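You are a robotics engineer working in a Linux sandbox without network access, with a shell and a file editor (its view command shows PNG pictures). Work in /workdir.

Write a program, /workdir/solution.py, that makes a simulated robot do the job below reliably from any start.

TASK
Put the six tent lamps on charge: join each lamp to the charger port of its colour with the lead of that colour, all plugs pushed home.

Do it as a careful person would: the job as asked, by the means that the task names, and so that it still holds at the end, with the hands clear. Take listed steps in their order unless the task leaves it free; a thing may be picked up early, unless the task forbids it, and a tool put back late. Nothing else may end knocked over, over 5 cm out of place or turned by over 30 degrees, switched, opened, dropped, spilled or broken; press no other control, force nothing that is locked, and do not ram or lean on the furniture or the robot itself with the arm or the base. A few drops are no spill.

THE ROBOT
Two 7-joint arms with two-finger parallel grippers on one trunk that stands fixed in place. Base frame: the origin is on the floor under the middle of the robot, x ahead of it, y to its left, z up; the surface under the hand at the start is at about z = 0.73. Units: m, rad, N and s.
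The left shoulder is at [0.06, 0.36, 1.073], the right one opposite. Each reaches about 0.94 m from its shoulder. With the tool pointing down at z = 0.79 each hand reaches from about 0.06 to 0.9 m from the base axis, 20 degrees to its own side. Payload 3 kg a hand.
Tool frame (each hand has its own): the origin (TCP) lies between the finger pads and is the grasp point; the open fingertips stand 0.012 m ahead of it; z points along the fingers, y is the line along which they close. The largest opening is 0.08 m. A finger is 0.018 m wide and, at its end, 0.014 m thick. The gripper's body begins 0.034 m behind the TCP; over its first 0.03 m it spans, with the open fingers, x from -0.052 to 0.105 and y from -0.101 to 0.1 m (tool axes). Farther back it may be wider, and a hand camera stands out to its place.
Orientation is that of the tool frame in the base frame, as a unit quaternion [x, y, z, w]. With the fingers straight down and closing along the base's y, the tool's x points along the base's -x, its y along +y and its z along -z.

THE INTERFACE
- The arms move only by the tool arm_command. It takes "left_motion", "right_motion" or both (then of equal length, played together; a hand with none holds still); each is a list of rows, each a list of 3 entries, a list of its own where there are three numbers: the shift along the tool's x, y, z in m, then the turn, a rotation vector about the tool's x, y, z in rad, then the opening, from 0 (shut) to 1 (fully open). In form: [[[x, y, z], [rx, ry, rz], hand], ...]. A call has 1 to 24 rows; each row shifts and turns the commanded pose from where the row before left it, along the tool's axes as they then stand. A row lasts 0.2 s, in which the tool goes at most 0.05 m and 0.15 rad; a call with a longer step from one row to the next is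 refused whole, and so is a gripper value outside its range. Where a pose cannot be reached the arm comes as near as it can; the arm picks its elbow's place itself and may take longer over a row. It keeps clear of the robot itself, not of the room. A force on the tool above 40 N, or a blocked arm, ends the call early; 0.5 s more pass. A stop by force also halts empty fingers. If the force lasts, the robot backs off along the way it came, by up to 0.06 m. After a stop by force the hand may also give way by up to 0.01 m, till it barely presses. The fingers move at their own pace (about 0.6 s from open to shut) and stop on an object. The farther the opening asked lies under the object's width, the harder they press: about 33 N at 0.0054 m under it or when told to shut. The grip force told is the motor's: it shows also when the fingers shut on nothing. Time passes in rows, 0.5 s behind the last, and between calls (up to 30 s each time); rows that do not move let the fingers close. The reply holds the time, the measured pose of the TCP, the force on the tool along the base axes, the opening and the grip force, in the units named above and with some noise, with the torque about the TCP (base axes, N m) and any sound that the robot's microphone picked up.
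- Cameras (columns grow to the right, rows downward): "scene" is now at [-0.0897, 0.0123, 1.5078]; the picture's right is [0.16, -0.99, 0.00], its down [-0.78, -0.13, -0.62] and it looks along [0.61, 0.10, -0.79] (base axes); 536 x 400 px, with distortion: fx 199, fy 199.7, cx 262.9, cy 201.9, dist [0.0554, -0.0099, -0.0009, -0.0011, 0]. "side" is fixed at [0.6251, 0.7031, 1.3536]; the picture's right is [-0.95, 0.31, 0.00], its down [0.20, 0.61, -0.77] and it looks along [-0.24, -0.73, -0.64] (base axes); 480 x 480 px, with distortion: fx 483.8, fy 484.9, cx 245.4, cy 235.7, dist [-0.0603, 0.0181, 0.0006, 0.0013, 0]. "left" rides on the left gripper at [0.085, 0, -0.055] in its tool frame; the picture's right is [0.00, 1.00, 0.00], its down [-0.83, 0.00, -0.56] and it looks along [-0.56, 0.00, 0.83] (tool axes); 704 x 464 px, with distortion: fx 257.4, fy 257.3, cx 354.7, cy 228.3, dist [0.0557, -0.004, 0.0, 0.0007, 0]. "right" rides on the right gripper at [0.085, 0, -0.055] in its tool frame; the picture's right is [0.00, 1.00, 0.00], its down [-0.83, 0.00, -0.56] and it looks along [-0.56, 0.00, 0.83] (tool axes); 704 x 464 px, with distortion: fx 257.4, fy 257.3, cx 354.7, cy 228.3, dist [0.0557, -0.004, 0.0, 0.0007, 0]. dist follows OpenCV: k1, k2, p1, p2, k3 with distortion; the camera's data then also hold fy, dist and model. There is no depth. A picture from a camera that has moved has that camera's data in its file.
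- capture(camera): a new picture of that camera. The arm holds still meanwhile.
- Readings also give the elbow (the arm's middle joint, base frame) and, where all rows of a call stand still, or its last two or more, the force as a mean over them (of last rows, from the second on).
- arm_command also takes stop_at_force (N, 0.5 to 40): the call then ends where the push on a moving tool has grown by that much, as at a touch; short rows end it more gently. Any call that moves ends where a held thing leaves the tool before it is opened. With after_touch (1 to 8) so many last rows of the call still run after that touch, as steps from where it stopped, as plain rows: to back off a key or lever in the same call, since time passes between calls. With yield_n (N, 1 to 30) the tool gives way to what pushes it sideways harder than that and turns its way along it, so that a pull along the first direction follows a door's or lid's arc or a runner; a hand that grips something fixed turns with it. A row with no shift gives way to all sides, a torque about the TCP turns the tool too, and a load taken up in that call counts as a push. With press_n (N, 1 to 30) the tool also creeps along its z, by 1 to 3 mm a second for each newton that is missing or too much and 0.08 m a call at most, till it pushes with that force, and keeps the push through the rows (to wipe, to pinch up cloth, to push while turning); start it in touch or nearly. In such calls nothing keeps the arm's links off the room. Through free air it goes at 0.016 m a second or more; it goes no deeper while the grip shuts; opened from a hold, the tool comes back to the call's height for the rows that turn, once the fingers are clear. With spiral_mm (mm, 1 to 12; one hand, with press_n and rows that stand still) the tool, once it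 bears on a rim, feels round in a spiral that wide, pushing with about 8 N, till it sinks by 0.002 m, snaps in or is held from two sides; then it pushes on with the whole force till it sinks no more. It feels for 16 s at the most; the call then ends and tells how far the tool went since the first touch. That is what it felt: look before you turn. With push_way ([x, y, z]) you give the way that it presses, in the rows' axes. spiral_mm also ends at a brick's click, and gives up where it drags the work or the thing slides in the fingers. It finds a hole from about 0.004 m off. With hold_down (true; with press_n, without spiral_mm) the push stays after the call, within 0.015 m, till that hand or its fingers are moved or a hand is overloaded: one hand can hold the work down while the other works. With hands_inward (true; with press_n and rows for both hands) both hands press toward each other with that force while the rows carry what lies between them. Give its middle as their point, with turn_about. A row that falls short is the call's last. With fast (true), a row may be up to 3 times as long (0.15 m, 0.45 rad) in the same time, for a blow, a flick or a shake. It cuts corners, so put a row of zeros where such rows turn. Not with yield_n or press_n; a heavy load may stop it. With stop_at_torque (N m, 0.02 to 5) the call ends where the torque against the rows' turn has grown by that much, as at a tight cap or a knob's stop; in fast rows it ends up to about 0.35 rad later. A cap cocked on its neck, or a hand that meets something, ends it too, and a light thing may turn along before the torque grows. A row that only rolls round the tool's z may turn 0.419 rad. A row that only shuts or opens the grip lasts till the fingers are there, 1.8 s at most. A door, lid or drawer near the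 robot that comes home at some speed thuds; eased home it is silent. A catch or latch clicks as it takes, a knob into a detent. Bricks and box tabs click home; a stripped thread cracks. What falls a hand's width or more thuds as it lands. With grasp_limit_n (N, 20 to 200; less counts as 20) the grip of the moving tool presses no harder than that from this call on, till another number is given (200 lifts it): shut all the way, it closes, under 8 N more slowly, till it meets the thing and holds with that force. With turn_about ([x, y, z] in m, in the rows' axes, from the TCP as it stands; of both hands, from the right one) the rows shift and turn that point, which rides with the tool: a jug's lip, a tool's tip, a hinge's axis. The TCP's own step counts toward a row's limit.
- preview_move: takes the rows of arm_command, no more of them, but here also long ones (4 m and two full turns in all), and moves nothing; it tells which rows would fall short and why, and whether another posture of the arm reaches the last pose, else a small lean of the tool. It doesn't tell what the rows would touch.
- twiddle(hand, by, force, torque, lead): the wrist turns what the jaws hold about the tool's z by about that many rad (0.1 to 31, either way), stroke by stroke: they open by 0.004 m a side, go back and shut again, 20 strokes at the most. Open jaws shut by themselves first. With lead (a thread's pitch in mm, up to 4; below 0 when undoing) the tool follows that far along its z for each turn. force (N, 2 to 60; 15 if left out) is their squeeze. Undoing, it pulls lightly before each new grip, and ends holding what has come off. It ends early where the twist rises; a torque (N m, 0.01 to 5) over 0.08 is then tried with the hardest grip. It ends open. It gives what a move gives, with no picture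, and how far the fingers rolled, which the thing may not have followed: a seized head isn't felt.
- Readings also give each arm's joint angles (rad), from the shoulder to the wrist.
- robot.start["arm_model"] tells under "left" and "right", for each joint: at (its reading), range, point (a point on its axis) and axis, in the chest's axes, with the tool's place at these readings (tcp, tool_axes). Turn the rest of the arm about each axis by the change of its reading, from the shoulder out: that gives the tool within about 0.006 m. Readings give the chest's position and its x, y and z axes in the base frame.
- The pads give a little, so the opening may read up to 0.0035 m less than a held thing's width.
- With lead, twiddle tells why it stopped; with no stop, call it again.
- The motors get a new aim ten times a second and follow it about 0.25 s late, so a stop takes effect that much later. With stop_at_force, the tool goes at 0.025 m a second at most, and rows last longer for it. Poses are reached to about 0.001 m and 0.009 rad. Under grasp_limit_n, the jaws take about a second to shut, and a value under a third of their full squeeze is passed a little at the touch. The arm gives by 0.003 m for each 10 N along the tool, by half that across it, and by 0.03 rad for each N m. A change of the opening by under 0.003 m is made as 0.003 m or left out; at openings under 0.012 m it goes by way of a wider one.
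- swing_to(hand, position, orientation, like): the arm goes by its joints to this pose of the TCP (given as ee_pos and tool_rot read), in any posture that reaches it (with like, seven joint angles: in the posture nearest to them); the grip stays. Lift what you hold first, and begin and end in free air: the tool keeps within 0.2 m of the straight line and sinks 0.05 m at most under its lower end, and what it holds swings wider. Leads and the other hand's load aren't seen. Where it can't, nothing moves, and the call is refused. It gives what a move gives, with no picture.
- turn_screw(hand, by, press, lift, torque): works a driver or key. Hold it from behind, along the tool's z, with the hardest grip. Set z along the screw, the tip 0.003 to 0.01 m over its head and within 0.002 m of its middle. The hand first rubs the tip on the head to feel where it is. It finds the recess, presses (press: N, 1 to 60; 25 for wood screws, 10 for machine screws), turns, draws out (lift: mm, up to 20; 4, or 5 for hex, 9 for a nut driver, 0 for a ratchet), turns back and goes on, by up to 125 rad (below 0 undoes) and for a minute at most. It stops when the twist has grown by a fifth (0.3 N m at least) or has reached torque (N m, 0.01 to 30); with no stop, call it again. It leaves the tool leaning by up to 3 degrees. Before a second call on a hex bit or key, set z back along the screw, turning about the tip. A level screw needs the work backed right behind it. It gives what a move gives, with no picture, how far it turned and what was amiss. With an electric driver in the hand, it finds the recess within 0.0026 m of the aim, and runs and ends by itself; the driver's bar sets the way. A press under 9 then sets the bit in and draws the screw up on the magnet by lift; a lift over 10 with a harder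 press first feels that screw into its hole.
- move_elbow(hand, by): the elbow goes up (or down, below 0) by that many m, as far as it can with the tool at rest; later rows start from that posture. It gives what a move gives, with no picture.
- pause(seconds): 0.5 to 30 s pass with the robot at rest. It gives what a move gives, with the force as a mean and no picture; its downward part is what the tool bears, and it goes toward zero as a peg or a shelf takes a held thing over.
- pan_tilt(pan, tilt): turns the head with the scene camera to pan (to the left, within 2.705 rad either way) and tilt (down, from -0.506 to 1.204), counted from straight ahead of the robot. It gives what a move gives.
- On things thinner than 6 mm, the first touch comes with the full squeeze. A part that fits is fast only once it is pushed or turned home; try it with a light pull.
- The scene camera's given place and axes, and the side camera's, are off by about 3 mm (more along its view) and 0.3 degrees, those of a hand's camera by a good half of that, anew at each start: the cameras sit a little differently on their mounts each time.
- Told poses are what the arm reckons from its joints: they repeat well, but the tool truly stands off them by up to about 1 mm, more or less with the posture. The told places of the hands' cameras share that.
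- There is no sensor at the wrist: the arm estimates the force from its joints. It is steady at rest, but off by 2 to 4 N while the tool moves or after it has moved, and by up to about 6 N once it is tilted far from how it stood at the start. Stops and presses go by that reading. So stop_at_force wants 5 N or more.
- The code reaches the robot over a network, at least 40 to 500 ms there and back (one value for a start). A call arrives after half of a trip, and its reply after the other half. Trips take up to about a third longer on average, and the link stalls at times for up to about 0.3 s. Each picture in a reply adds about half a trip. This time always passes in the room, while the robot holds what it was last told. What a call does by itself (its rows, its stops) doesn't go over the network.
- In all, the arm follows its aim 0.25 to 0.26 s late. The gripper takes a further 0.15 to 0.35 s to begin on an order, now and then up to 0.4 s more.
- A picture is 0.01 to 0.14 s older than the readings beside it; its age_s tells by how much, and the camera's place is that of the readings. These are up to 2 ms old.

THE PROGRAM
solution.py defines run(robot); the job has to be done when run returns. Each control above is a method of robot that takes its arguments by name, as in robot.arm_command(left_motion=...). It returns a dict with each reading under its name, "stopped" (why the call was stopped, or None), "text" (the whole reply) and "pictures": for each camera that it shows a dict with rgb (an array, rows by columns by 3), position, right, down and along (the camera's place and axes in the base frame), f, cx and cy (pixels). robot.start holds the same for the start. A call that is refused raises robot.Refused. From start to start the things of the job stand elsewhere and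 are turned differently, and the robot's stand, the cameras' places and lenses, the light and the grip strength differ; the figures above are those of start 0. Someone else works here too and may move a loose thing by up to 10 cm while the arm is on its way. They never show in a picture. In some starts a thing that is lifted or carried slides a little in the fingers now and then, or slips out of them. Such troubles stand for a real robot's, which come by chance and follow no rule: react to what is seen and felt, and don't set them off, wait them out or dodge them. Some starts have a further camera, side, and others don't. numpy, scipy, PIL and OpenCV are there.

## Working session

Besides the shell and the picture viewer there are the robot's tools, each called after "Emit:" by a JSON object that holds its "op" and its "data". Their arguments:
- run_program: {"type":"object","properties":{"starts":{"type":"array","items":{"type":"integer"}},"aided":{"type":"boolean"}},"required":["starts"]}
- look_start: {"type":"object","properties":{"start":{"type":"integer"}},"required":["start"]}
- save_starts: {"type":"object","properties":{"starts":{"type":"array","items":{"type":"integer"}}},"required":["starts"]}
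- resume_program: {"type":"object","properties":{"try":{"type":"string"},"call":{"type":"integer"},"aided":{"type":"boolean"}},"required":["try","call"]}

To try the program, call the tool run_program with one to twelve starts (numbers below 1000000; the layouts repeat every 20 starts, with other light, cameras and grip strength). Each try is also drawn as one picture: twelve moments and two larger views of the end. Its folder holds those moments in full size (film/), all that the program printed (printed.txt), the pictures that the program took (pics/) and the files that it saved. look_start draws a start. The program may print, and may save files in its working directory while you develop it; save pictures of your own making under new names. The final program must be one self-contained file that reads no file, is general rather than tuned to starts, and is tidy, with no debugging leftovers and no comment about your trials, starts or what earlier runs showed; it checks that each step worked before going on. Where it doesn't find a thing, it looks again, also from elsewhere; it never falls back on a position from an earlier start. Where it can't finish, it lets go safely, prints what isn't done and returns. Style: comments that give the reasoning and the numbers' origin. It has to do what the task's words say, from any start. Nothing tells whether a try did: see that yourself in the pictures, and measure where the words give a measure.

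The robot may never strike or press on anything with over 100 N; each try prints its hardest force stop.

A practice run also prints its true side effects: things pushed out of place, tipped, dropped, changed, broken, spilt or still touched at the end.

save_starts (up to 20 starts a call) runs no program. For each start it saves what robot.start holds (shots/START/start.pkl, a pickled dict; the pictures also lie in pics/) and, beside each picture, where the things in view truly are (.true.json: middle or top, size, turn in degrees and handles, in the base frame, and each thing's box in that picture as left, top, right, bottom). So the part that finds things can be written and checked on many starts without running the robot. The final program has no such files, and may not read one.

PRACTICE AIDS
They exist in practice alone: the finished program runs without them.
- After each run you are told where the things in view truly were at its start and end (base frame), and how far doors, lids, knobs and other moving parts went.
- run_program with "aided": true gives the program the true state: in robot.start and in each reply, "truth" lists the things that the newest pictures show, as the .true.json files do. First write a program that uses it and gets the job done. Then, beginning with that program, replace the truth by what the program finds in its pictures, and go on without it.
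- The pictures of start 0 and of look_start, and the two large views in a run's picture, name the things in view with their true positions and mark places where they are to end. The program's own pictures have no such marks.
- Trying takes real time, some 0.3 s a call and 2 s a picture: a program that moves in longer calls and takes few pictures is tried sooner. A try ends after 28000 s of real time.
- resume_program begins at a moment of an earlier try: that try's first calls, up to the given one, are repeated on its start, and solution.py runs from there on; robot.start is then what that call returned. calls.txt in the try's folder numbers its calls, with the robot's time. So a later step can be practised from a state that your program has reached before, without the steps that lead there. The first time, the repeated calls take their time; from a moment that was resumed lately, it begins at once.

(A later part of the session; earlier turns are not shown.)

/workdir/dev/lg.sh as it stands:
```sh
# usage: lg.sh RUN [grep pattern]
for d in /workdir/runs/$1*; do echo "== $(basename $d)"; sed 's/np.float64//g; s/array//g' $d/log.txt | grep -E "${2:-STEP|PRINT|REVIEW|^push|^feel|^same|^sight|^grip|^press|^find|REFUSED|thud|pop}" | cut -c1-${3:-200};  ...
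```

Emit:
{"op": "run_program", "data": {"starts": [0,1,2,3]}}

```text
start 0: the program ran to its end; ended at 772 s after 442 calls; force stops 1, the hardest at 40 N; side effects: none; picture: runs/020_start0/film.png
truly, at the start (base frame, m): red lead middle [0.539, -0.05, 0.733]; red plug middle [0.534, 0.084, 0.736], turned 53.0 degrees; red plug middle [0.568, 0.082, 0.736], turned 122.0 degrees; yellow lead middle [0.377, 0.317, 0.733]; yellow plug middle [0.39, 0.184, 0.736], turned 154.0 degrees; yellow plug middle [0.423, 0.191, 0.736], turned 155.0 degrees; green lead middle [0.388, -0.038, 0.733]; green plug middle [0.385, 0.096, 0.736], turned 76.0 degrees; green plug middle [0.418, 0.093, 0.736], turned 104.0 degrees; blue lead middle [0.559, 0.311, 0.733]; blue plug middle [0.544, 0.179, 0.736], turned 22.0 degrees; blue plug middle [0.572, 0.178, 0.736], turned 9.0 degrees; orange lead middle [0.501, -0.172, 0.733]; orange plug middle [0.474, -0.04, 0.736], turned 105.0 degrees; orange plug middle [0.508, -0.038, 0.737], turned -84.0 degrees; white lead middle [0.508, 0.312, 0.733]
truly, at the end (base frame, m): red lead middle [0.69, 0.286, 0.826]; red plug middle [0.634, 0.148, 0.814], turned 90.0 degrees; red plug middle [0.63, 0.412, 0.838], turned -90.0 degrees; yellow lead middle [0.691, 0.2, 0.828]; yellow plug middle [0.632, 0.076, 0.814], turned -180.0 degrees; yellow plug middle [0.63, 0.34, 0.838], turned 0.0 degrees; green lead middle [0.692, 0.238, 0.815]; green plug middle [0.635, 0.184, 0.814], turned 1.0 degrees; green plug middle [0.63, 0.268, 0.838], turned -180.0 degrees; blue lead middle [0.693, 0.013, 0.831]; blue plug middle [0.631, -0.068, 0.838], turned 0.0 degrees; blue plug middle [0.633, 0.112, 0.815],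 turned -90.0 degrees; orange lead middle [0.66, -0.029, 0.856]; orange plug middle [0.63, -0.14, 0.838], turned -180.0 degrees; orange plug middle [0.628, 0.004, 0.814], turned 0.0 degrees; white lead middle [0.658, -0.123, 0.849]
orange lead: something is under the fingers
All six lamps are on charge.

start 1: the program ran to its end; ended at 885 s after 462 calls; force stops 0; side effects: none; picture: runs/020_start1/film.png
truly, at the start (base frame, m): red lead middle [0.466, -0.209, 0.733]; red plug middle [0.482, -0.076, 0.736], turned 81.0 degrees; red plug middle [0.515, -0.084, 0.736], turned 45.0 degrees; yellow lead middle [0.298, 0.302, 0.728]; yellow plug middle [0.336, 0.173, 0.736], turned -124.0 degrees; yellow plug middle [0.367, 0.187, 0.736], turned -160.0 degrees; green lead middle [0.412, -0.082, 0.737]; green plug middle [0.343, 0.031, 0.736], turned 93.0 degrees; green plug middle [0.375, 0.043, 0.736], turned -70.0 degrees; blue lead middle [0.482, 0.282, 0.733]; blue plug middle [0.483, 0.148, 0.736], turned 112.0 degrees; blue plug middle [0.516, 0.153, 0.736], turned 78.0 degrees; orange lead middle [0.411, -0.159, 0.733]; orange plug middle [0.402, -0.025, 0.736], turned -70.0 degrees; orange plug middle [0.436, -0.027, 0.736], turned 86.0 degrees; white lead middle [0.429, 0.175, 0.733]
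truly, at the end (base frame, m): red lead middle [0.619, 0.249, 0.832]; red plug middle [0.583, 0.106, 0.814], turned 0.0 degrees; red plug middle [0.58, 0.362, 0.838], turned 178.0 degrees; yellow lead middle [0.637, 0.161, 0.836]; yellow plug middle [0.579, 0.034, 0.815], turned 179.0 degrees; yellow plug middle [0.58, 0.29, 0.838], turned -90.0 degrees; green lead middle [0.646, 0.163, 0.809]; green plug middle [0.585, 0.142, 0.814], turned 0.0 degrees; green plug middle [0.58, 0.218, 0.838], turned -180.0 degrees; blue lead middle [0.636, -0.004, 0.848]; blue plug middle [0.581, 0.07, 0.815], turned 90.0 degrees; blue plug middle [0.579, -0.118, 0.838], turned -180.0 degrees; orange lead middle [0.629, -0.11, 0.816]; orange plug middle [0.576, -0.038, 0.814], turned 0.0 degrees; orange plug middle [0.58, -0.19, 0.838], turned 180.0 degrees; white lead middle [0.615, -0.153, 0.818]
yellow lead: the hand could not get there
yellow lead: the hand could not get there
blue lead: the hand could not get there
blue lead: the hand could not get there
blue lead: the hand was held up
All six lamps are on charge.

start 2: the program ran to its end; ended at 1015 s after 595 calls; force stops 0; side effects: none; picture: runs/020_start2/film.png
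truly, at the start (base frame, m): red lead middle [0.708, -0.139, 0.733]; red plug middle [0.681, -0.008, 0.736], turned 123.0 degrees; red plug middle [0.715, -0.005, 0.736], turned 60.0 degrees; yellow lead middle [0.57, 0.23, 0.733]; yellow plug middle [0.55, 0.098, 0.736], turned -124.0 degrees; yellow plug middle [0.584, 0.097, 0.736], turned 91.0 degrees; green lead middle [0.578, -0.18, 0.734]; green plug middle [0.532, -0.053, 0.736], turned 101.0 degrees; green plug middle [0.564, -0.048, 0.736], turned 76.0 degrees; blue lead middle [0.696, 0.242, 0.733]; blue plug middle [0.679, 0.109, 0.736], turned -93.0 degrees; blue plug middle [0.713, 0.109, 0.736], turned -80.0 degrees; orange lead middle [0.558, -0.198, 0.733]; orange plug middle [0.622, -0.081, 0.737], turned -119.0 degrees; orange plug middle [0.65, -0.1, 0.736], turned 27.0 degrees; white lead middle [0.586, 0.292, 0.734]
truly, at the end (base frame, m): red lead middle [0.827, 0.22, 0.829]; red plug middle [0.774, 0.096, 0.814], turned 0.0 degrees; red plug middle [0.78, 0.362, 0.838], turned 180.0 degrees; yellow lead middle [0.834, 0.149, 0.823]; yellow plug middle [0.776, 0.024, 0.814], turned -180.0 degrees; yellow plug middle [0.78, 0.29, 0.838], turned 1.0 degrees; green lead middle [0.845, 0.173, 0.812]; green plug middle [0.775, 0.133, 0.814], turned 1.0 degrees; green plug middle [0.78, 0.217, 0.838], turned 180.0 degrees; blue lead middle [0.838, -0.032, 0.832]; blue plug middle [0.78, -0.119, 0.838], turned 90.0 degrees; blue plug middle [0.776, 0.06, 0.814], turned 180.0 degrees; orange lead middle [0.826, -0.11, 0.815]; orange plug middle [0.78, -0.19, 0.838], turned 180.0 degrees; orange plug middle [0.778, -0.048, 0.814], turned 0.0 degrees; white lead middle [0.819, -0.126, 0.817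]
yellow lead: something is under the fingers
red lead: something is under the fingers
orange lead: something is under the fingers
All six lamps are on charge.

start 3: the program ran to its end; ended at 804 s after 472 calls; force stops 0; side effects: none; picture: runs/020_start3/film.png
truly, at the start (base frame, m): red lead middle [0.554, -0.158, 0.733]; red plug middle [0.539, -0.028, 0.736], turned 124.0 degrees; red plug middle [0.572, -0.023, 0.736], turned 76.0 degrees; yellow lead middle [0.381, 0.208, 0.733]; yellow plug middle [0.38, 0.074, 0.736], turned 98.0 degrees; yellow plug middle [0.414, 0.078, 0.736], turned 144.0 degrees; green lead middle [0.388, -0.146, 0.733]; green plug middle [0.385, -0.012, 0.736], turned 75.0 degrees; green plug middle [0.419, -0.015, 0.736], turned 103.0 degrees; blue lead middle [0.518, 0.263, 0.733]; blue plug middle [0.531, 0.13, 0.736], turned -177.0 degrees; blue plug middle [0.564, 0.137, 0.736], turned 80.0 degrees; orange lead middle [0.455, -0.199, 0.733]; orange plug middle [0.458, -0.065, 0.736], turned 89.0 degrees; orange plug middle [0.492, -0.07, 0.736], turned 127.0 degrees; white lead middle [0.518, 0.186, 0.736]
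truly, at the end (base frame, m): red lead middle [0.655, 0.264, 0.855]; red plug middle [0.627, 0.104, 0.814], turned 0.0 degrees; red plug middle [0.629, 0.362, 0.838], turned 180.0 degrees; yellow lead middle [0.665, 0.174, 0.831]; yellow plug middle [0.63, 0.29, 0.838], turned 0.0 degrees; yellow plug middle [0.629, 0.032, 0.814], turned 180.0 degrees; green lead middle [0.689, 0.189, 0.815]; green plug middle [0.627, 0.14, 0.814], turned 1.0 degrees; green plug middle [0.63, 0.217, 0.838], turned 180.0 degrees; blue lead middle [0.674, -0.022, 0.856]; blue plug middle [0.629, 0.068, 0.814], turned -179.0 degrees; blue plug middle [0.631, -0.118, 0.838], turned -2.0 degrees; orange lead middle [0.695, -0.102, 0.811]; orange plug middle [0.63, -0.04, 0.814], turned 0.0 degrees; orange plug middle [0.631, -0.19, 0.838], turned 179.0 degrees; white lead middle [0.661, -0.147, 0.836]
yellow lead: something is under the fingers
white lead: something is under the fingers
All six lamps are on charge.
```

```bash
cd /workdir; bash dev/lg.sh 020_start0 | cut -c1-150; grep -B6 -A6 "passed its limit" runs/020_start0/log.txt | sed 's/q\[[^]]*\]//; s/np.float64//g' | cut -c1-260
```

```text
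== 020_start0
find_row [0.6327 0.0933 0.799 ] 12 mounts [([-1.3,  0.9,  0.4,  1.6,  1.2,  0.7]), ([-0.7, -2.5,  4.5,  1.4, -1.6, -0.6])]
STEP connect left ('port', 'green') cost 0.85 at [0.385 0.094] buried 0 lean 45 call 12
same_plug [0.7 2.7] -1 q0.96
same_plug [-0.4 -0.1] 0 q0.91
sight_hole ('port', 'green') [0.  0.4 0. ] calls 2
feel_for_hole ('port', 'green') face 0.2 peck [0. 0.] sank 2.7
push True depth 9.8
STEP connect left ('lamp', 'green') cost 0.23 at [0.448 0.04 ] buried - lean 45 call 43
same_plug [ 0.  -1.5] -0 q0.95
same_plug [5.3 1.6] -4 q0.84
sight_hole ('lamp', 'green') [0.  0.3 0. ] calls 2
feel_for_hole ('lamp', 'green') face 1.2 peck [0. 0.] sank 2.7
push True depth 9.5
STEP connect left ('port', 'yellow') cost 1.88 at [0.391 0.183] buried 0 lean 45 call 71
same_plug [-0.2 -0.9] 1 q0.94
same_plug [0.1 2.3] 1 q0.85
sight_hole ('port', 'yellow') [0.  0.2 0. ] calls 2
feel_for_hole ('port', 'yellow') face 2.1 peck [0. 0.] sank 2.4
push True depth 9.4
STEP connect left ('lamp', 'yellow') cost 0.33 at [0.453 0.252] buried - lean 35 call 101
same_plug [-0.1  0.5] 0 q0.95
same_plug [-0.1 -0.6] 1 q0.89
sight_hole ('lamp', 'yellow') [0.  0.4 0. ] calls 2
feel_for_hole ('lamp', 'yellow') face 0.6 peck [0. 0.] sank 3.4
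push True depth 9.6
STEP connect right ('port', 'orange') cost 3.1 at [ 0.475 -0.04 ] buried 1 lean 45 call 126
same_plug [0.4 1.7] -0 q0.96
PRINT orange lead: something is under the fingers
STEP move_lead left ('port', 'blue') cost 3.12 at [0.552 0.41 ] buried 0 lean 0 call 135
STEP connect left ('port', 'white') cost 1.19 at [0.464 0.186] buried 0 lean 45 call 150
same_plug [ 0.5 -0.8] 1 q0.92
same_plug [-0.4 -2.5] -2 q0.65
sight_hole ('port', 'white') [0.  0.1 0. ] calls 2
feel_for_hole ('port', 'white') face -3.0 peck [0. 0.] sank 2.4
push True depth 7.6
STEP connect right ('lamp', 'white') cost 1.03 at [0.464 0.158] buried - lean 35 call 182
same_plug [1.5 2.1] 6 q0.88
same_plug [1.6 0.3] 4 q0.78
sight_hole ('lamp', 'white') [ 0.  -0.3  0. ] calls 2
feel_for_hole ('lamp', 'white') face -0.5 peck [0. 0.] sank 3.2
push True depth 9.6
STEP connect left ('port', 'blue') cost 1.53 at [0.404 0.191] buried 0 lean 45 call 207
same_plug [ 0.  -0.5] 1 q0.93
same_plug [0.6 0.1] 0 q0.93
sight_hole ('port', 'blue') [0.  0.1 0. ] calls 2
feel_for_hole ('port', 'blue') face 0.2 peck [0. 0.] sank 2.5
push True depth 8.5
STEP connect left ('lamp', 'blue') cost 0.58 at [0.459 0.278] buried - lean 35 call 237
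same_plug [0.5 1.1] -0 q0.97
same_plug [ 0.2 -0.5] 0 q0.91
sight_hole ('lamp', 'blue') [0.  0.1 0. ] calls 2
feel_for_hole ('lamp', 'blue') face 1.8 peck [0. 0.] sank 2.5
push True depth 9.3
STEP move_lead right ('port', 'red') cost 4.27 at [ 0.534 -0.15 ] buried 1 lean 0 call 264
STEP connect left ('port', 'red') cost 0.61 at [ 0.398 -0.004] buried 0 lean 45 call 279
same_plug [3.1 0.2] -0 q0.86
same_plug [2.1 2. ] 6 q0.84
sight_hole ('port', 'red') [0.  0.1 0. ] calls 2
feel_for_hole ('port', 'red') face -1.8 peck [0. 0.] sank 2.7
push True depth 9.0
STEP connect left ('lamp', 'red') cost 0.31 at [0.441 0.315] buried - lean 35 call 312
same_plug [0.1 0.5] 0 q0.96
same_plug [ 0.5 -0.4] 2 q0.88
sight_hole ('lamp', 'red') [0.  0.5 0. ] calls 2
feel_for_hole ('lamp', 'red') face 1.2 peck [0. 0.] sank 3.3
push True depth 9.2
STEP connect right ('port', 'orange') cost 1.51 at [0.43  0.027] buried 0 lean 45 call 337
same_plug [1.4 1. ] 3 q0.78
same_plug [ 0.8 -2.1] 8 q0.74
sight_hole ('port', 'orange') [0.  0.2 0. ] calls 2
feel_for_hole ('port', 'orange') face 1.7 peck [-3.  0.] sank 2.3
push False depth 3.7
grip_standing ('port', 'orange')
push False depth 5.8
grip_standing ('port', 'orange')
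push True depth 8.4
STEP lay_again left ('port', 'orange') cost 4.5 at [0.63  0.004] buried 0 lean 0 call 387
grip_standing ('port', 'orange')
   #393 t=685/1610 l [0.6209 0.0045 0.8349 | -0 -45 0] e[ 0.6  0.8 -1.9] F[0.2, 0.1, 1.1] w0.0126 q[-0.3  0.9  1.   2.  -2.1  0.9  2. ]  ['heard: pop'
sight_hole ('port', 'orange') [ 0.  -0.1  0. ] calls 2
feel_for_hole ('port', 'orange') face -1.9 peck [0. 0.] sank 2.5
push True depth 9.0
STEP connect left ('lamp', 'orange') cost 0.53 at [0.467 0.146] buried - lean 35 call 415
same_plug [-0.4  0.5] 0 q0.96
same_plug [ 0.4 -0.8] -0 q0.91
sight_hole ('lamp', 'orange') [ 0.  -0.2  0. ] calls 2
feel_for_hole ('lamp', 'orange') face 1.1 peck [0. 0.] sank 2.8
push True depth 9.6
STEP none 12
PRINT All six lamps are on charge.
   #169 t=306/623 l [0.6113 0.0392 0.8358 | 0 -45 0] e[ 0.4 -0.3 -0. ] F[0.0, 1.1, 3.2] w0.0124   
   #170 t=309/634 l [0.6106 0.0385 0.8228 | 0 -45 0] e[-0.3 -1.   9. ] F[0.5, 2.2, 3.8] w0.0124  {'stop_at_force': 8} ["stopped in row 10 (left hand): the force on the tool changed by as much as was asked; the commanded pose now lies on the row's line, as far 
   #171 t=311/643 l [0.6202 0.0402 0.8204 | 0 -45 0] e[-0.7  0.7  2.6] F[-3.2, 2.8, 8.1] w0.0124   
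feel_for_hole ('port', 'white') face -3.0 peck [0. 0.] sank 2.4
   #172 t=312/646 l [0.6203 0.0400 0.8185 | 0 -45 0] e[-0.6  0.5  3.7] F[-4.5, 3.0, 12.6] w0.0124   
   #173 t=313/648 l [0.6202 0.0402 0.8177 | 0 -45 0] e[-0.7  0.7  5.9] F[-5.4, 3.7, 16.0] w0.0124   
   #174 t=314/652 l [0.6201 0.0400 0.8152 | 0 -45 0] e[-0.8  0.5  6.4] F[1.2, 0.9, 2.7] w0.0124   ['heard: snap', 'stopped in row 1 (left hand): the force on the tool passed its limit at 40 N (the readings are from after the stop); the commanded pose is now th
   #175 t=315/654 l [0.6201 0.0400 0.8152 | 0 -45 0] e[0. 0. 0.] F[1.0, 0.7, 2.9] w0.0124   
push True depth 7.6
   #176 t=316/656 l [0.6200 0.0400 0.8152 | 0 -45 0] e[-0.1  0.   0. ] F[0.8, 0.9, 2.5] w0.0223   
   #177 t=317/657 l [0.5706 0.0405 0.8342 | 0 -45 0] e[ 0.5  0.5 -1. ] F[1.2, 1.5, 0.8] w0.0223   
   #178 t=319/659 l [0.5712 0.0400 1.0088 | 0 -45 0] e[ 1.1  0.  -1.2] F[-0.4, 1.4, 1.5] w0.0223   
   #179 t=323 swing_to left el[0.12 0.35 1.39]  
```

View /workdir/runs/020_start0/film.png

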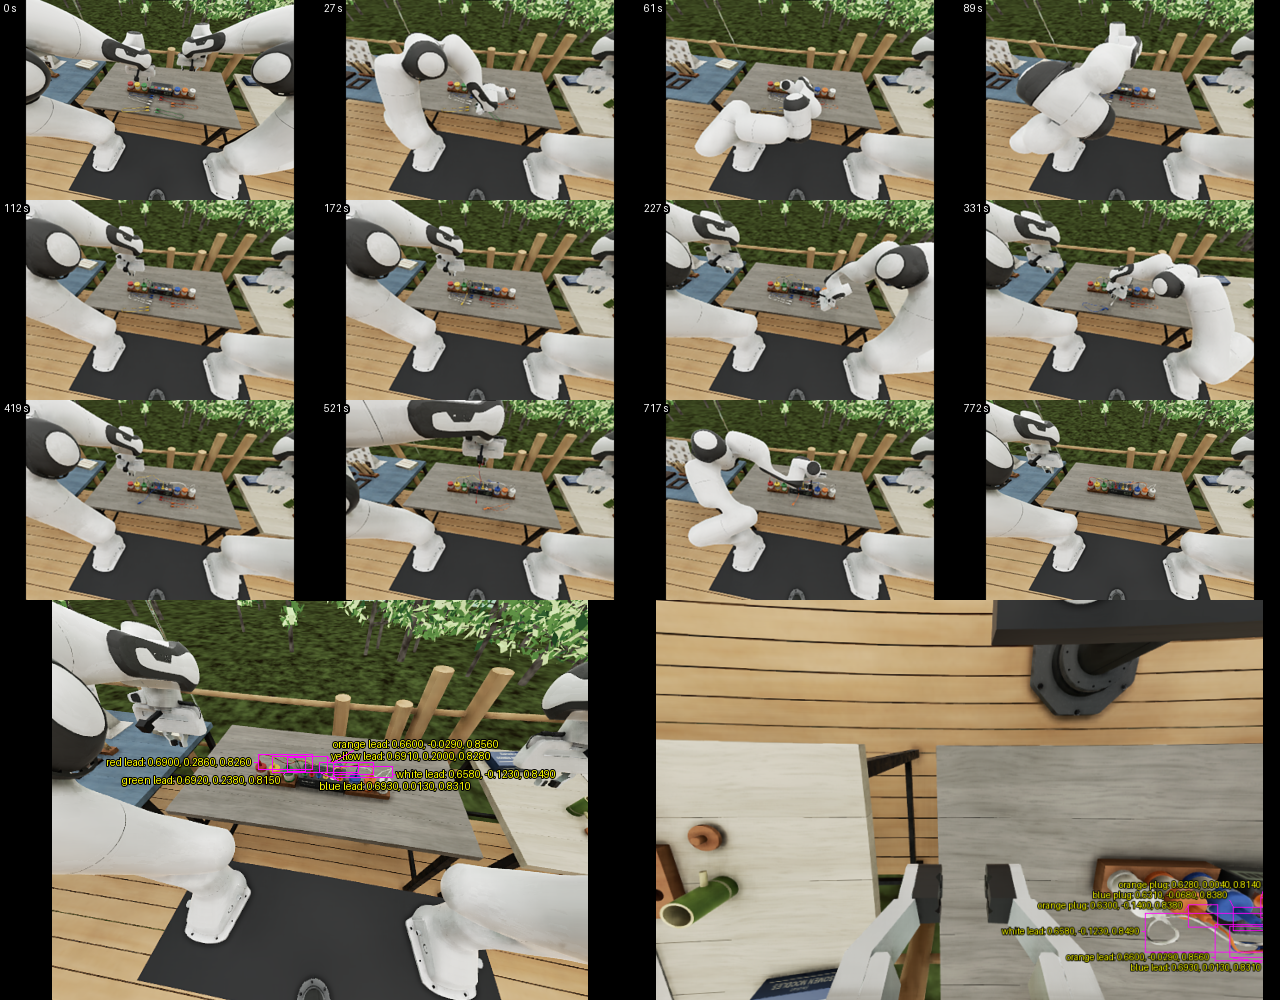

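```bash
cd /workdir; wc -l src/*.py dev/debug.py; cat src/a_head.py src/b_view.py src/c_holes.py
```

```text
   50 src/a_head.py
   91 src/b_view.py
  119 src/c_holes.py
  193 src/d_table.py
  162 src/e_rig.py
   52 src/f_grasps.py
  485 src/g_job.py
   86 dev/debug.py
 1238 total
import itertools
from types import SimpleNamespace as Record

import cv2
import numpy as np
from scipy import ndimage, optimize, sparse, spatial
from scipy.sparse import csgraph
from scipy.spatial.transform import Rotation

DEG = np.pi / 180
UP = np.array([0.0, 0.0, 1.0])
DOWN = np.diag([-1.0, 1.0, -1.0])       # tool axes with the fingers straight down
TABLE = 0.73


def turned(vector):
    return Rotation.from_rotvec(vector).as_matrix()


def heading(angle):
    return np.array([np.cos(angle), np.sin(angle), 0.0])


def wrapped(angle):
    return (angle + np.pi) % (2 * np.pi) - np.pi


def pose_at(point, yaw=0.0, pitch=0.0, roll=0.0):
    """A pose is x, y, z, yaw, pitch, roll. With all angles zero the fingers point down and
    close along y. Pitch above zero swings the fingertips toward the camera's side. Yaw is not
    wrapped, so a straight blend of two poses never turns the wrist through its stop."""
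    return np.array([*point, yaw, pitch, roll], float)


def axes(pose):
    return Rotation.from_euler('ZXY', pose[[3, 5, 4]]).as_matrix() @ DOWN


def shifted(pose, shift):
    return pose + np.r_[shift, 0.0, 0.0, 0.0]


def blend(first, last, step=0.045, turn=0.14):
    """Poses from first (left out) to last, no farther apart than one row may go."""
    change = last - first
    count = max(np.linalg.norm(change[:3]) / step,
                (np.linalg.norm(change[3:]) + 0.4 * min(abs(change[3]), abs(change[5]))
                 + 0.4 * abs(np.sin(last[5] + first[5])) * min(abs(change[3]), abs(change[4]))) / turn)
    count = max(1, int(np.ceil(count - 1e-9)))
    return [first + change * (i + 1) / count for i in range(count)]


# ---------------------------------------------------------------------------------- pictures

COLOURS = ('red', 'orange', 'yellow', 'green', 'blue', 'white')
CAMERA = np.array([0.085, 0.0, -0.055])      # the hand camera's place in the tool frame


def box_corners(xs, ys, zs):
    return np.array(list(itertools.product(xs, ys, zs)), float)


class Plan:
    """A square grid on a level plane; rows run along x and columns along y."""

    def __init__(self, low, high, cell=0.001):
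        self.low, self.cell = np.array(low[:2], float), cell
        self.shape = tuple(np.ceil((np.array(high[:2]) - self.low) / cell).astype(int) + 1)

    def points(self, z):
        x, y = np.indices(self.shape) * self.cell
        return np.stack([x + self.low[0], y + self.low[1], np.full(self.shape, z)], -1)

    def place(self, index):
        return self.low + np.asarray(index) * self.cell

    def index(self, points):
        return (np.asarray(points)[..., :2] - self.low) / self.cell

    def sample(self, layer, points, order=1, outside=0.0):
        return ndimage.map_coordinates(layer, np.moveaxis(self.index(points), -1, 0),
                                       order=order, cval=outside)


class View:
    """A picture of a hand camera with its geometry."""

    def __init__(self, picture, hand, tool, tool_axes, opening):
        self.hand, self.tool, self.tool_axes, self.opening = hand, tool, tool_axes, opening
        self.rgb = np.asarray(picture['rgb'], np.float32)
        self.focal = np.array([picture['f'], picture.get('fy', picture['f'])])
        self.centre = np.array([picture['cx'], picture['cy']])
        self.dist = np.array(picture.get('dist', np.zeros(5)), float)
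        self.told = (np.array(picture['position'], float),
                     np.array([picture['right'], picture['down'], picture['along']], float))
        self.remount(np.zeros(6))
        self.clear = np.ones(self.rgb.shape[:2], np.uint8)
        self.clear[-36:] = 0                      # the edge of the palm
        for side in (1, -1):
            # A finger with 3 mm to spare: the pad, and the root that widens toward the palm.
            inner = opening / 2 - 0.003
            self.hide(tool + np.r_[
                box_corners((-0.012, 0.012), (side * inner, side * (inner + 0.02)), (0.015,)),
                box_corners((-0.014, 0.016), (side * inner, side * (inner + 0.035)), (-0.04,))
            ] @ tool_axes.T)

    def remount(self, error):
        """Correct the told pose by the mount's error (a shift and a turn in camera axes)."""
        position, rows = self.told
        self.position = position + error[:3] @ rows
        self.rows = turned(error[3:]) @ rows

    def project(self, points):
        local = (np.asarray(points) - self.position) @ self.rows.T
        depth = np.maximum(local[..., 2], 1e-4)
        x, y = np.clip(local[..., 0] / depth, -2.5, 2.5), np.clip(local[..., 1] / depth, -2.5, 2.5)
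        k1, k2, p1, p2, k3 = self.dist
        r2 = x * x + y * y
        held = np.minimum(r2, 3.0)                # the polynomial is valid inside the picture only
        gain = 1 + held * (k1 + held * (k2 + held * k3))
        return np.stack([x * gain + 2 * p1 * x * y + p2 * (r2 + 2 * x * x),
                         y * gain + p1 * (r2 + 2 * y * y) + 2 * p2 * x * y], -1) * self.focal + self.centre

    def on_plane(self, pixel, z):
        matrix = np.array([[self.focal[0], 0, self.centre[0]], [0, self.focal[1], self.centre[1]], [0, 0, 1]])
        flat = cv2.undistortPoints(np.array(pixel, float).reshape(1, 1, 2), matrix, self.dist)
        ray = np.append(flat.ravel(), 1) @ self.rows
        return self.position + ray * (z - self.position[2]) / ray[2]

    def hide(self, corners, mask=None):
        """Blank out the convex body with these corners."""
        ahead = corners[(corners - self.position) @ self.rows[2] > 0.005]
        if len(ahead) >= 3:
            outline = cv2.convexHull(self.project(ahead).round().astype(np.int32))
            cv2.fillConvexPoly(self.clear if mask is None else mask, outline, 0)

    def warp(self, points, mask=None):
        """The colours seen at a 2-D array of points, and which of these points are in sight."""
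        pixels = self.project(points).astype(np.float32)
        return (cv2.remap(self.rgb, pixels, None, cv2.INTER_LINEAR, borderMode=cv2.BORDER_REPLICATE),
                cv2.remap(self.clear if mask is None else mask, pixels, None, cv2.INTER_NEAREST) > 0)


# ----------------------------------------------------------------------------------- colours

# Hue (degrees) and chroma of the five paints, relative to the grey of the table.
PAINT = {'red': (0, 0.85), 'orange': (31, 1.0), 'yellow': (55, 0.88), 'green': (137, 0.6), 'blue': (222, 1.05)}


def ramp(value, low, high):
    return np.clip((value - low) / (high - low), 0.0, 1.0)


def table_grey(view):
    """The table is most of what is pale below the horizon; its colour is the white balance."""
    rows, columns = np.indices(view.clear.shape)[:, ::4, ::4]
    rays = np.dstack([(np.dstack([columns, rows]) - view.centre) / view.focal, np.ones(rows.shape)]) @ view.rows
    pixels = view.rgb[::4, ::4][(view.clear[::4, ::4] > 0) & (rays[..., 2] < -0.25)]
    high, low = pixels.max(1), pixels.min(1)
    pale = pixels[(high - low < 0.33 * high) & (high > 60)]
    return np.median(pale if len(pale) > 200 else pixels, axis=0).astype(np.float32)


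def paint_layers(rgb, grey, light=1.0):
    """How much each pixel (0 to 1) shows each colour; light is the table's local brightness."""
    relative = (rgb / grey).astype(np.float32)
    hue, saturation, value = np.moveaxis(cv2.cvtColor(relative, cv2.COLOR_RGB2HSV), -1, 0)
    away = np.array([np.abs((hue - own + 180) % 360 - 180) for own, _ in PAINT.values()])
    nearest = np.where(away.min(0) < 40, away.argmin(0), -1)
    chroma = saturation * value / light
    layers = {name: (nearest == i) * ramp(chroma / full, 0.17, 0.5) * ramp(saturation, 0.15, 0.25)
              for i, (name, (_, full)) in enumerate(PAINT.items())}
    # White is about 1.5 times as bright as the table, unless the sensor clips before that.
    top = np.minimum(1.5, 252 / (grey.max() * light))
    layers['white'] = (ramp(relative.min(-1) / light, 1 + 0.2 * (top - 1), 1 + 0.7 * (top - 1))
                       * (1 - ramp(saturation, 0.17, 0.25)))
    return {name: layer.astype(np.float32) for name, layer in layers.items()}


# ------------------------------------------------------------------------------------- holes

# Height of the face round a hole, and radius of its painted disc.
FACE = {'port': TABLE + 0.069, 'lamp': TABLE + 0.094}
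DISC = {'port': 0.0145, 'lamp': 0.026}


def circle(radius, count=16):
    return radius * np.array([heading(a) for a in np.arange(count) * 2 * np.pi / count])


def find_holes(view):
    """Open holes in sight: a dark dot in an evenly painted disc. Gives {(kind, colour): pixel}."""
    grey, level = table_grey(view), (FACE['port'] + FACE['lamp']) / 2
    reach = np.clip(4 * (view.position[2] - level), 0.01, 0.42)     # a flatter view shows no dot
    plan = Plan(view.position - reach, view.position + reach)
    rgb, seen = view.warp(plan.points(level))
    bright = cv2.GaussianBlur(rgb.max(-1), (0, 0), 1.0)
    rim = np.zeros((15, 15), np.uint8)
    cv2.circle(rim, (7, 7), 7, 1, 1)
    depth = 1 - bright / np.maximum(cv2.erode(bright, rim), 1)
    peaks = (depth > 0.15) & (depth == cv2.dilate(depth, np.ones((9, 9), np.uint8))) & seen
    found = {}
    for index in np.argwhere(peaks):
        pixel = view.project(np.append(plan.place(index), level))
        for kind, radius in DISC.items():
            centre = view.on_plane(pixel, FACE[kind])
            colours, visible = view.warp(centre + np.array([circle(r) for r in (0.007, 0.72 * radius, 1.25 * radius)]))
            if not visible[0].all() or visible.mean() < 0.75:
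                continue
            paint = np.median(colours[0], axis=0)
            alike = np.linalg.norm(colours - paint, axis=-1) < 0.17 * np.linalg.norm(paint)
            inside, outside = alike[:2][visible[:2]].mean(), alike[2][visible[2]].mean()
            layers = paint_layers(paint[None, None], grey)
            colour = max(layers, key=lambda name: layers[name][0, 0])
            # The disc has to end where one of its kind ends. A port has the charger's dark top
            # all round it; a lamp seen at a slant shows its painted side along half of its rim.
            ends = outside < 0.6 if kind == 'lamp' else outside < 0.4 and ((colours[2] / grey).max(-1) < 1.1).mean() > 0.6
            score = inside - 0.5 * outside
            if inside > 0.85 and ends and layers[colour][0, 0] > 0.5 and score > found.get((kind, colour), (0,))[0]:
                found[kind, colour] = (score, dot_centre(view, centre))
    return {key: view.project(point) for key, (_, point) in found.items()}


def dot_centre(view, point):
    """The middle of the dark dot near this point, to a fraction of a pixel."""
    for _ in range(3):
        points = Plan(point - 0.0055, point + 0.0055, 0.00025).points(point[2])
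        bright = view.warp(points)[0].sum(-1)
        inside = np.linalg.norm(points - point, axis=-1) < 0.0052
        weight = np.maximum(0.88 * np.percentile(bright[inside], 80) - bright, 0) * inside + 1e-9
        point = np.tensordot(weight, points, 2) / weight.sum()
    return point


def adjust(sightings):
    """Fit the holes and the errors of both cameras' mounts to sightings (view, key, pixel).

    The mounts are off by about 2 mm and 0.2 degrees. Views with the wrist turned differently
    separate that from the holes' places. Gives the holes and each hand's correction."""
    keys = sorted({key for _, key, _ in sightings})
    first = {}
    for key in keys:                              # the sighting that most others agree with
        places = np.array([view.on_plane(pixel, FACE[key[0]]) for view, k, pixel in sightings[::-1] if k == key])
        first[key] = places[(spatial.distance.cdist(places, places) < 0.012).sum(1).argmax()]
    sightings = [(view, key, pixel) for view, key, pixel in sightings
                 if np.linalg.norm(view.on_plane(pixel, FACE[key[0]]) - first[key]) < 0.012]
    views = {view for view, _, _ in sightings}
    spread = np.tile([0.0015] * 3 + [0.003] * 3, 2)

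    def unpack(x):
        mounts = dict(zip(('left', 'right'), (x[:12] * spread).reshape(2, 6)))
        for view in views:
            view.remount(mounts[view.hand])
        return {key: first[key] + 0.001 * np.append(x[12 + 2 * i:14 + 2 * i], 0) for i, key in enumerate(keys)}, mounts

    def misfit(x):
        holes, _ = unpack(x)
        return np.concatenate([x[:12]] + [(view.project(holes[key]) - pixel) / 0.5 for view, key, pixel in sightings])

    return unpack(optimize.least_squares(misfit, np.zeros(12 + 2 * len(keys)), loss='soft_l1', f_scale=2.0).x)
```

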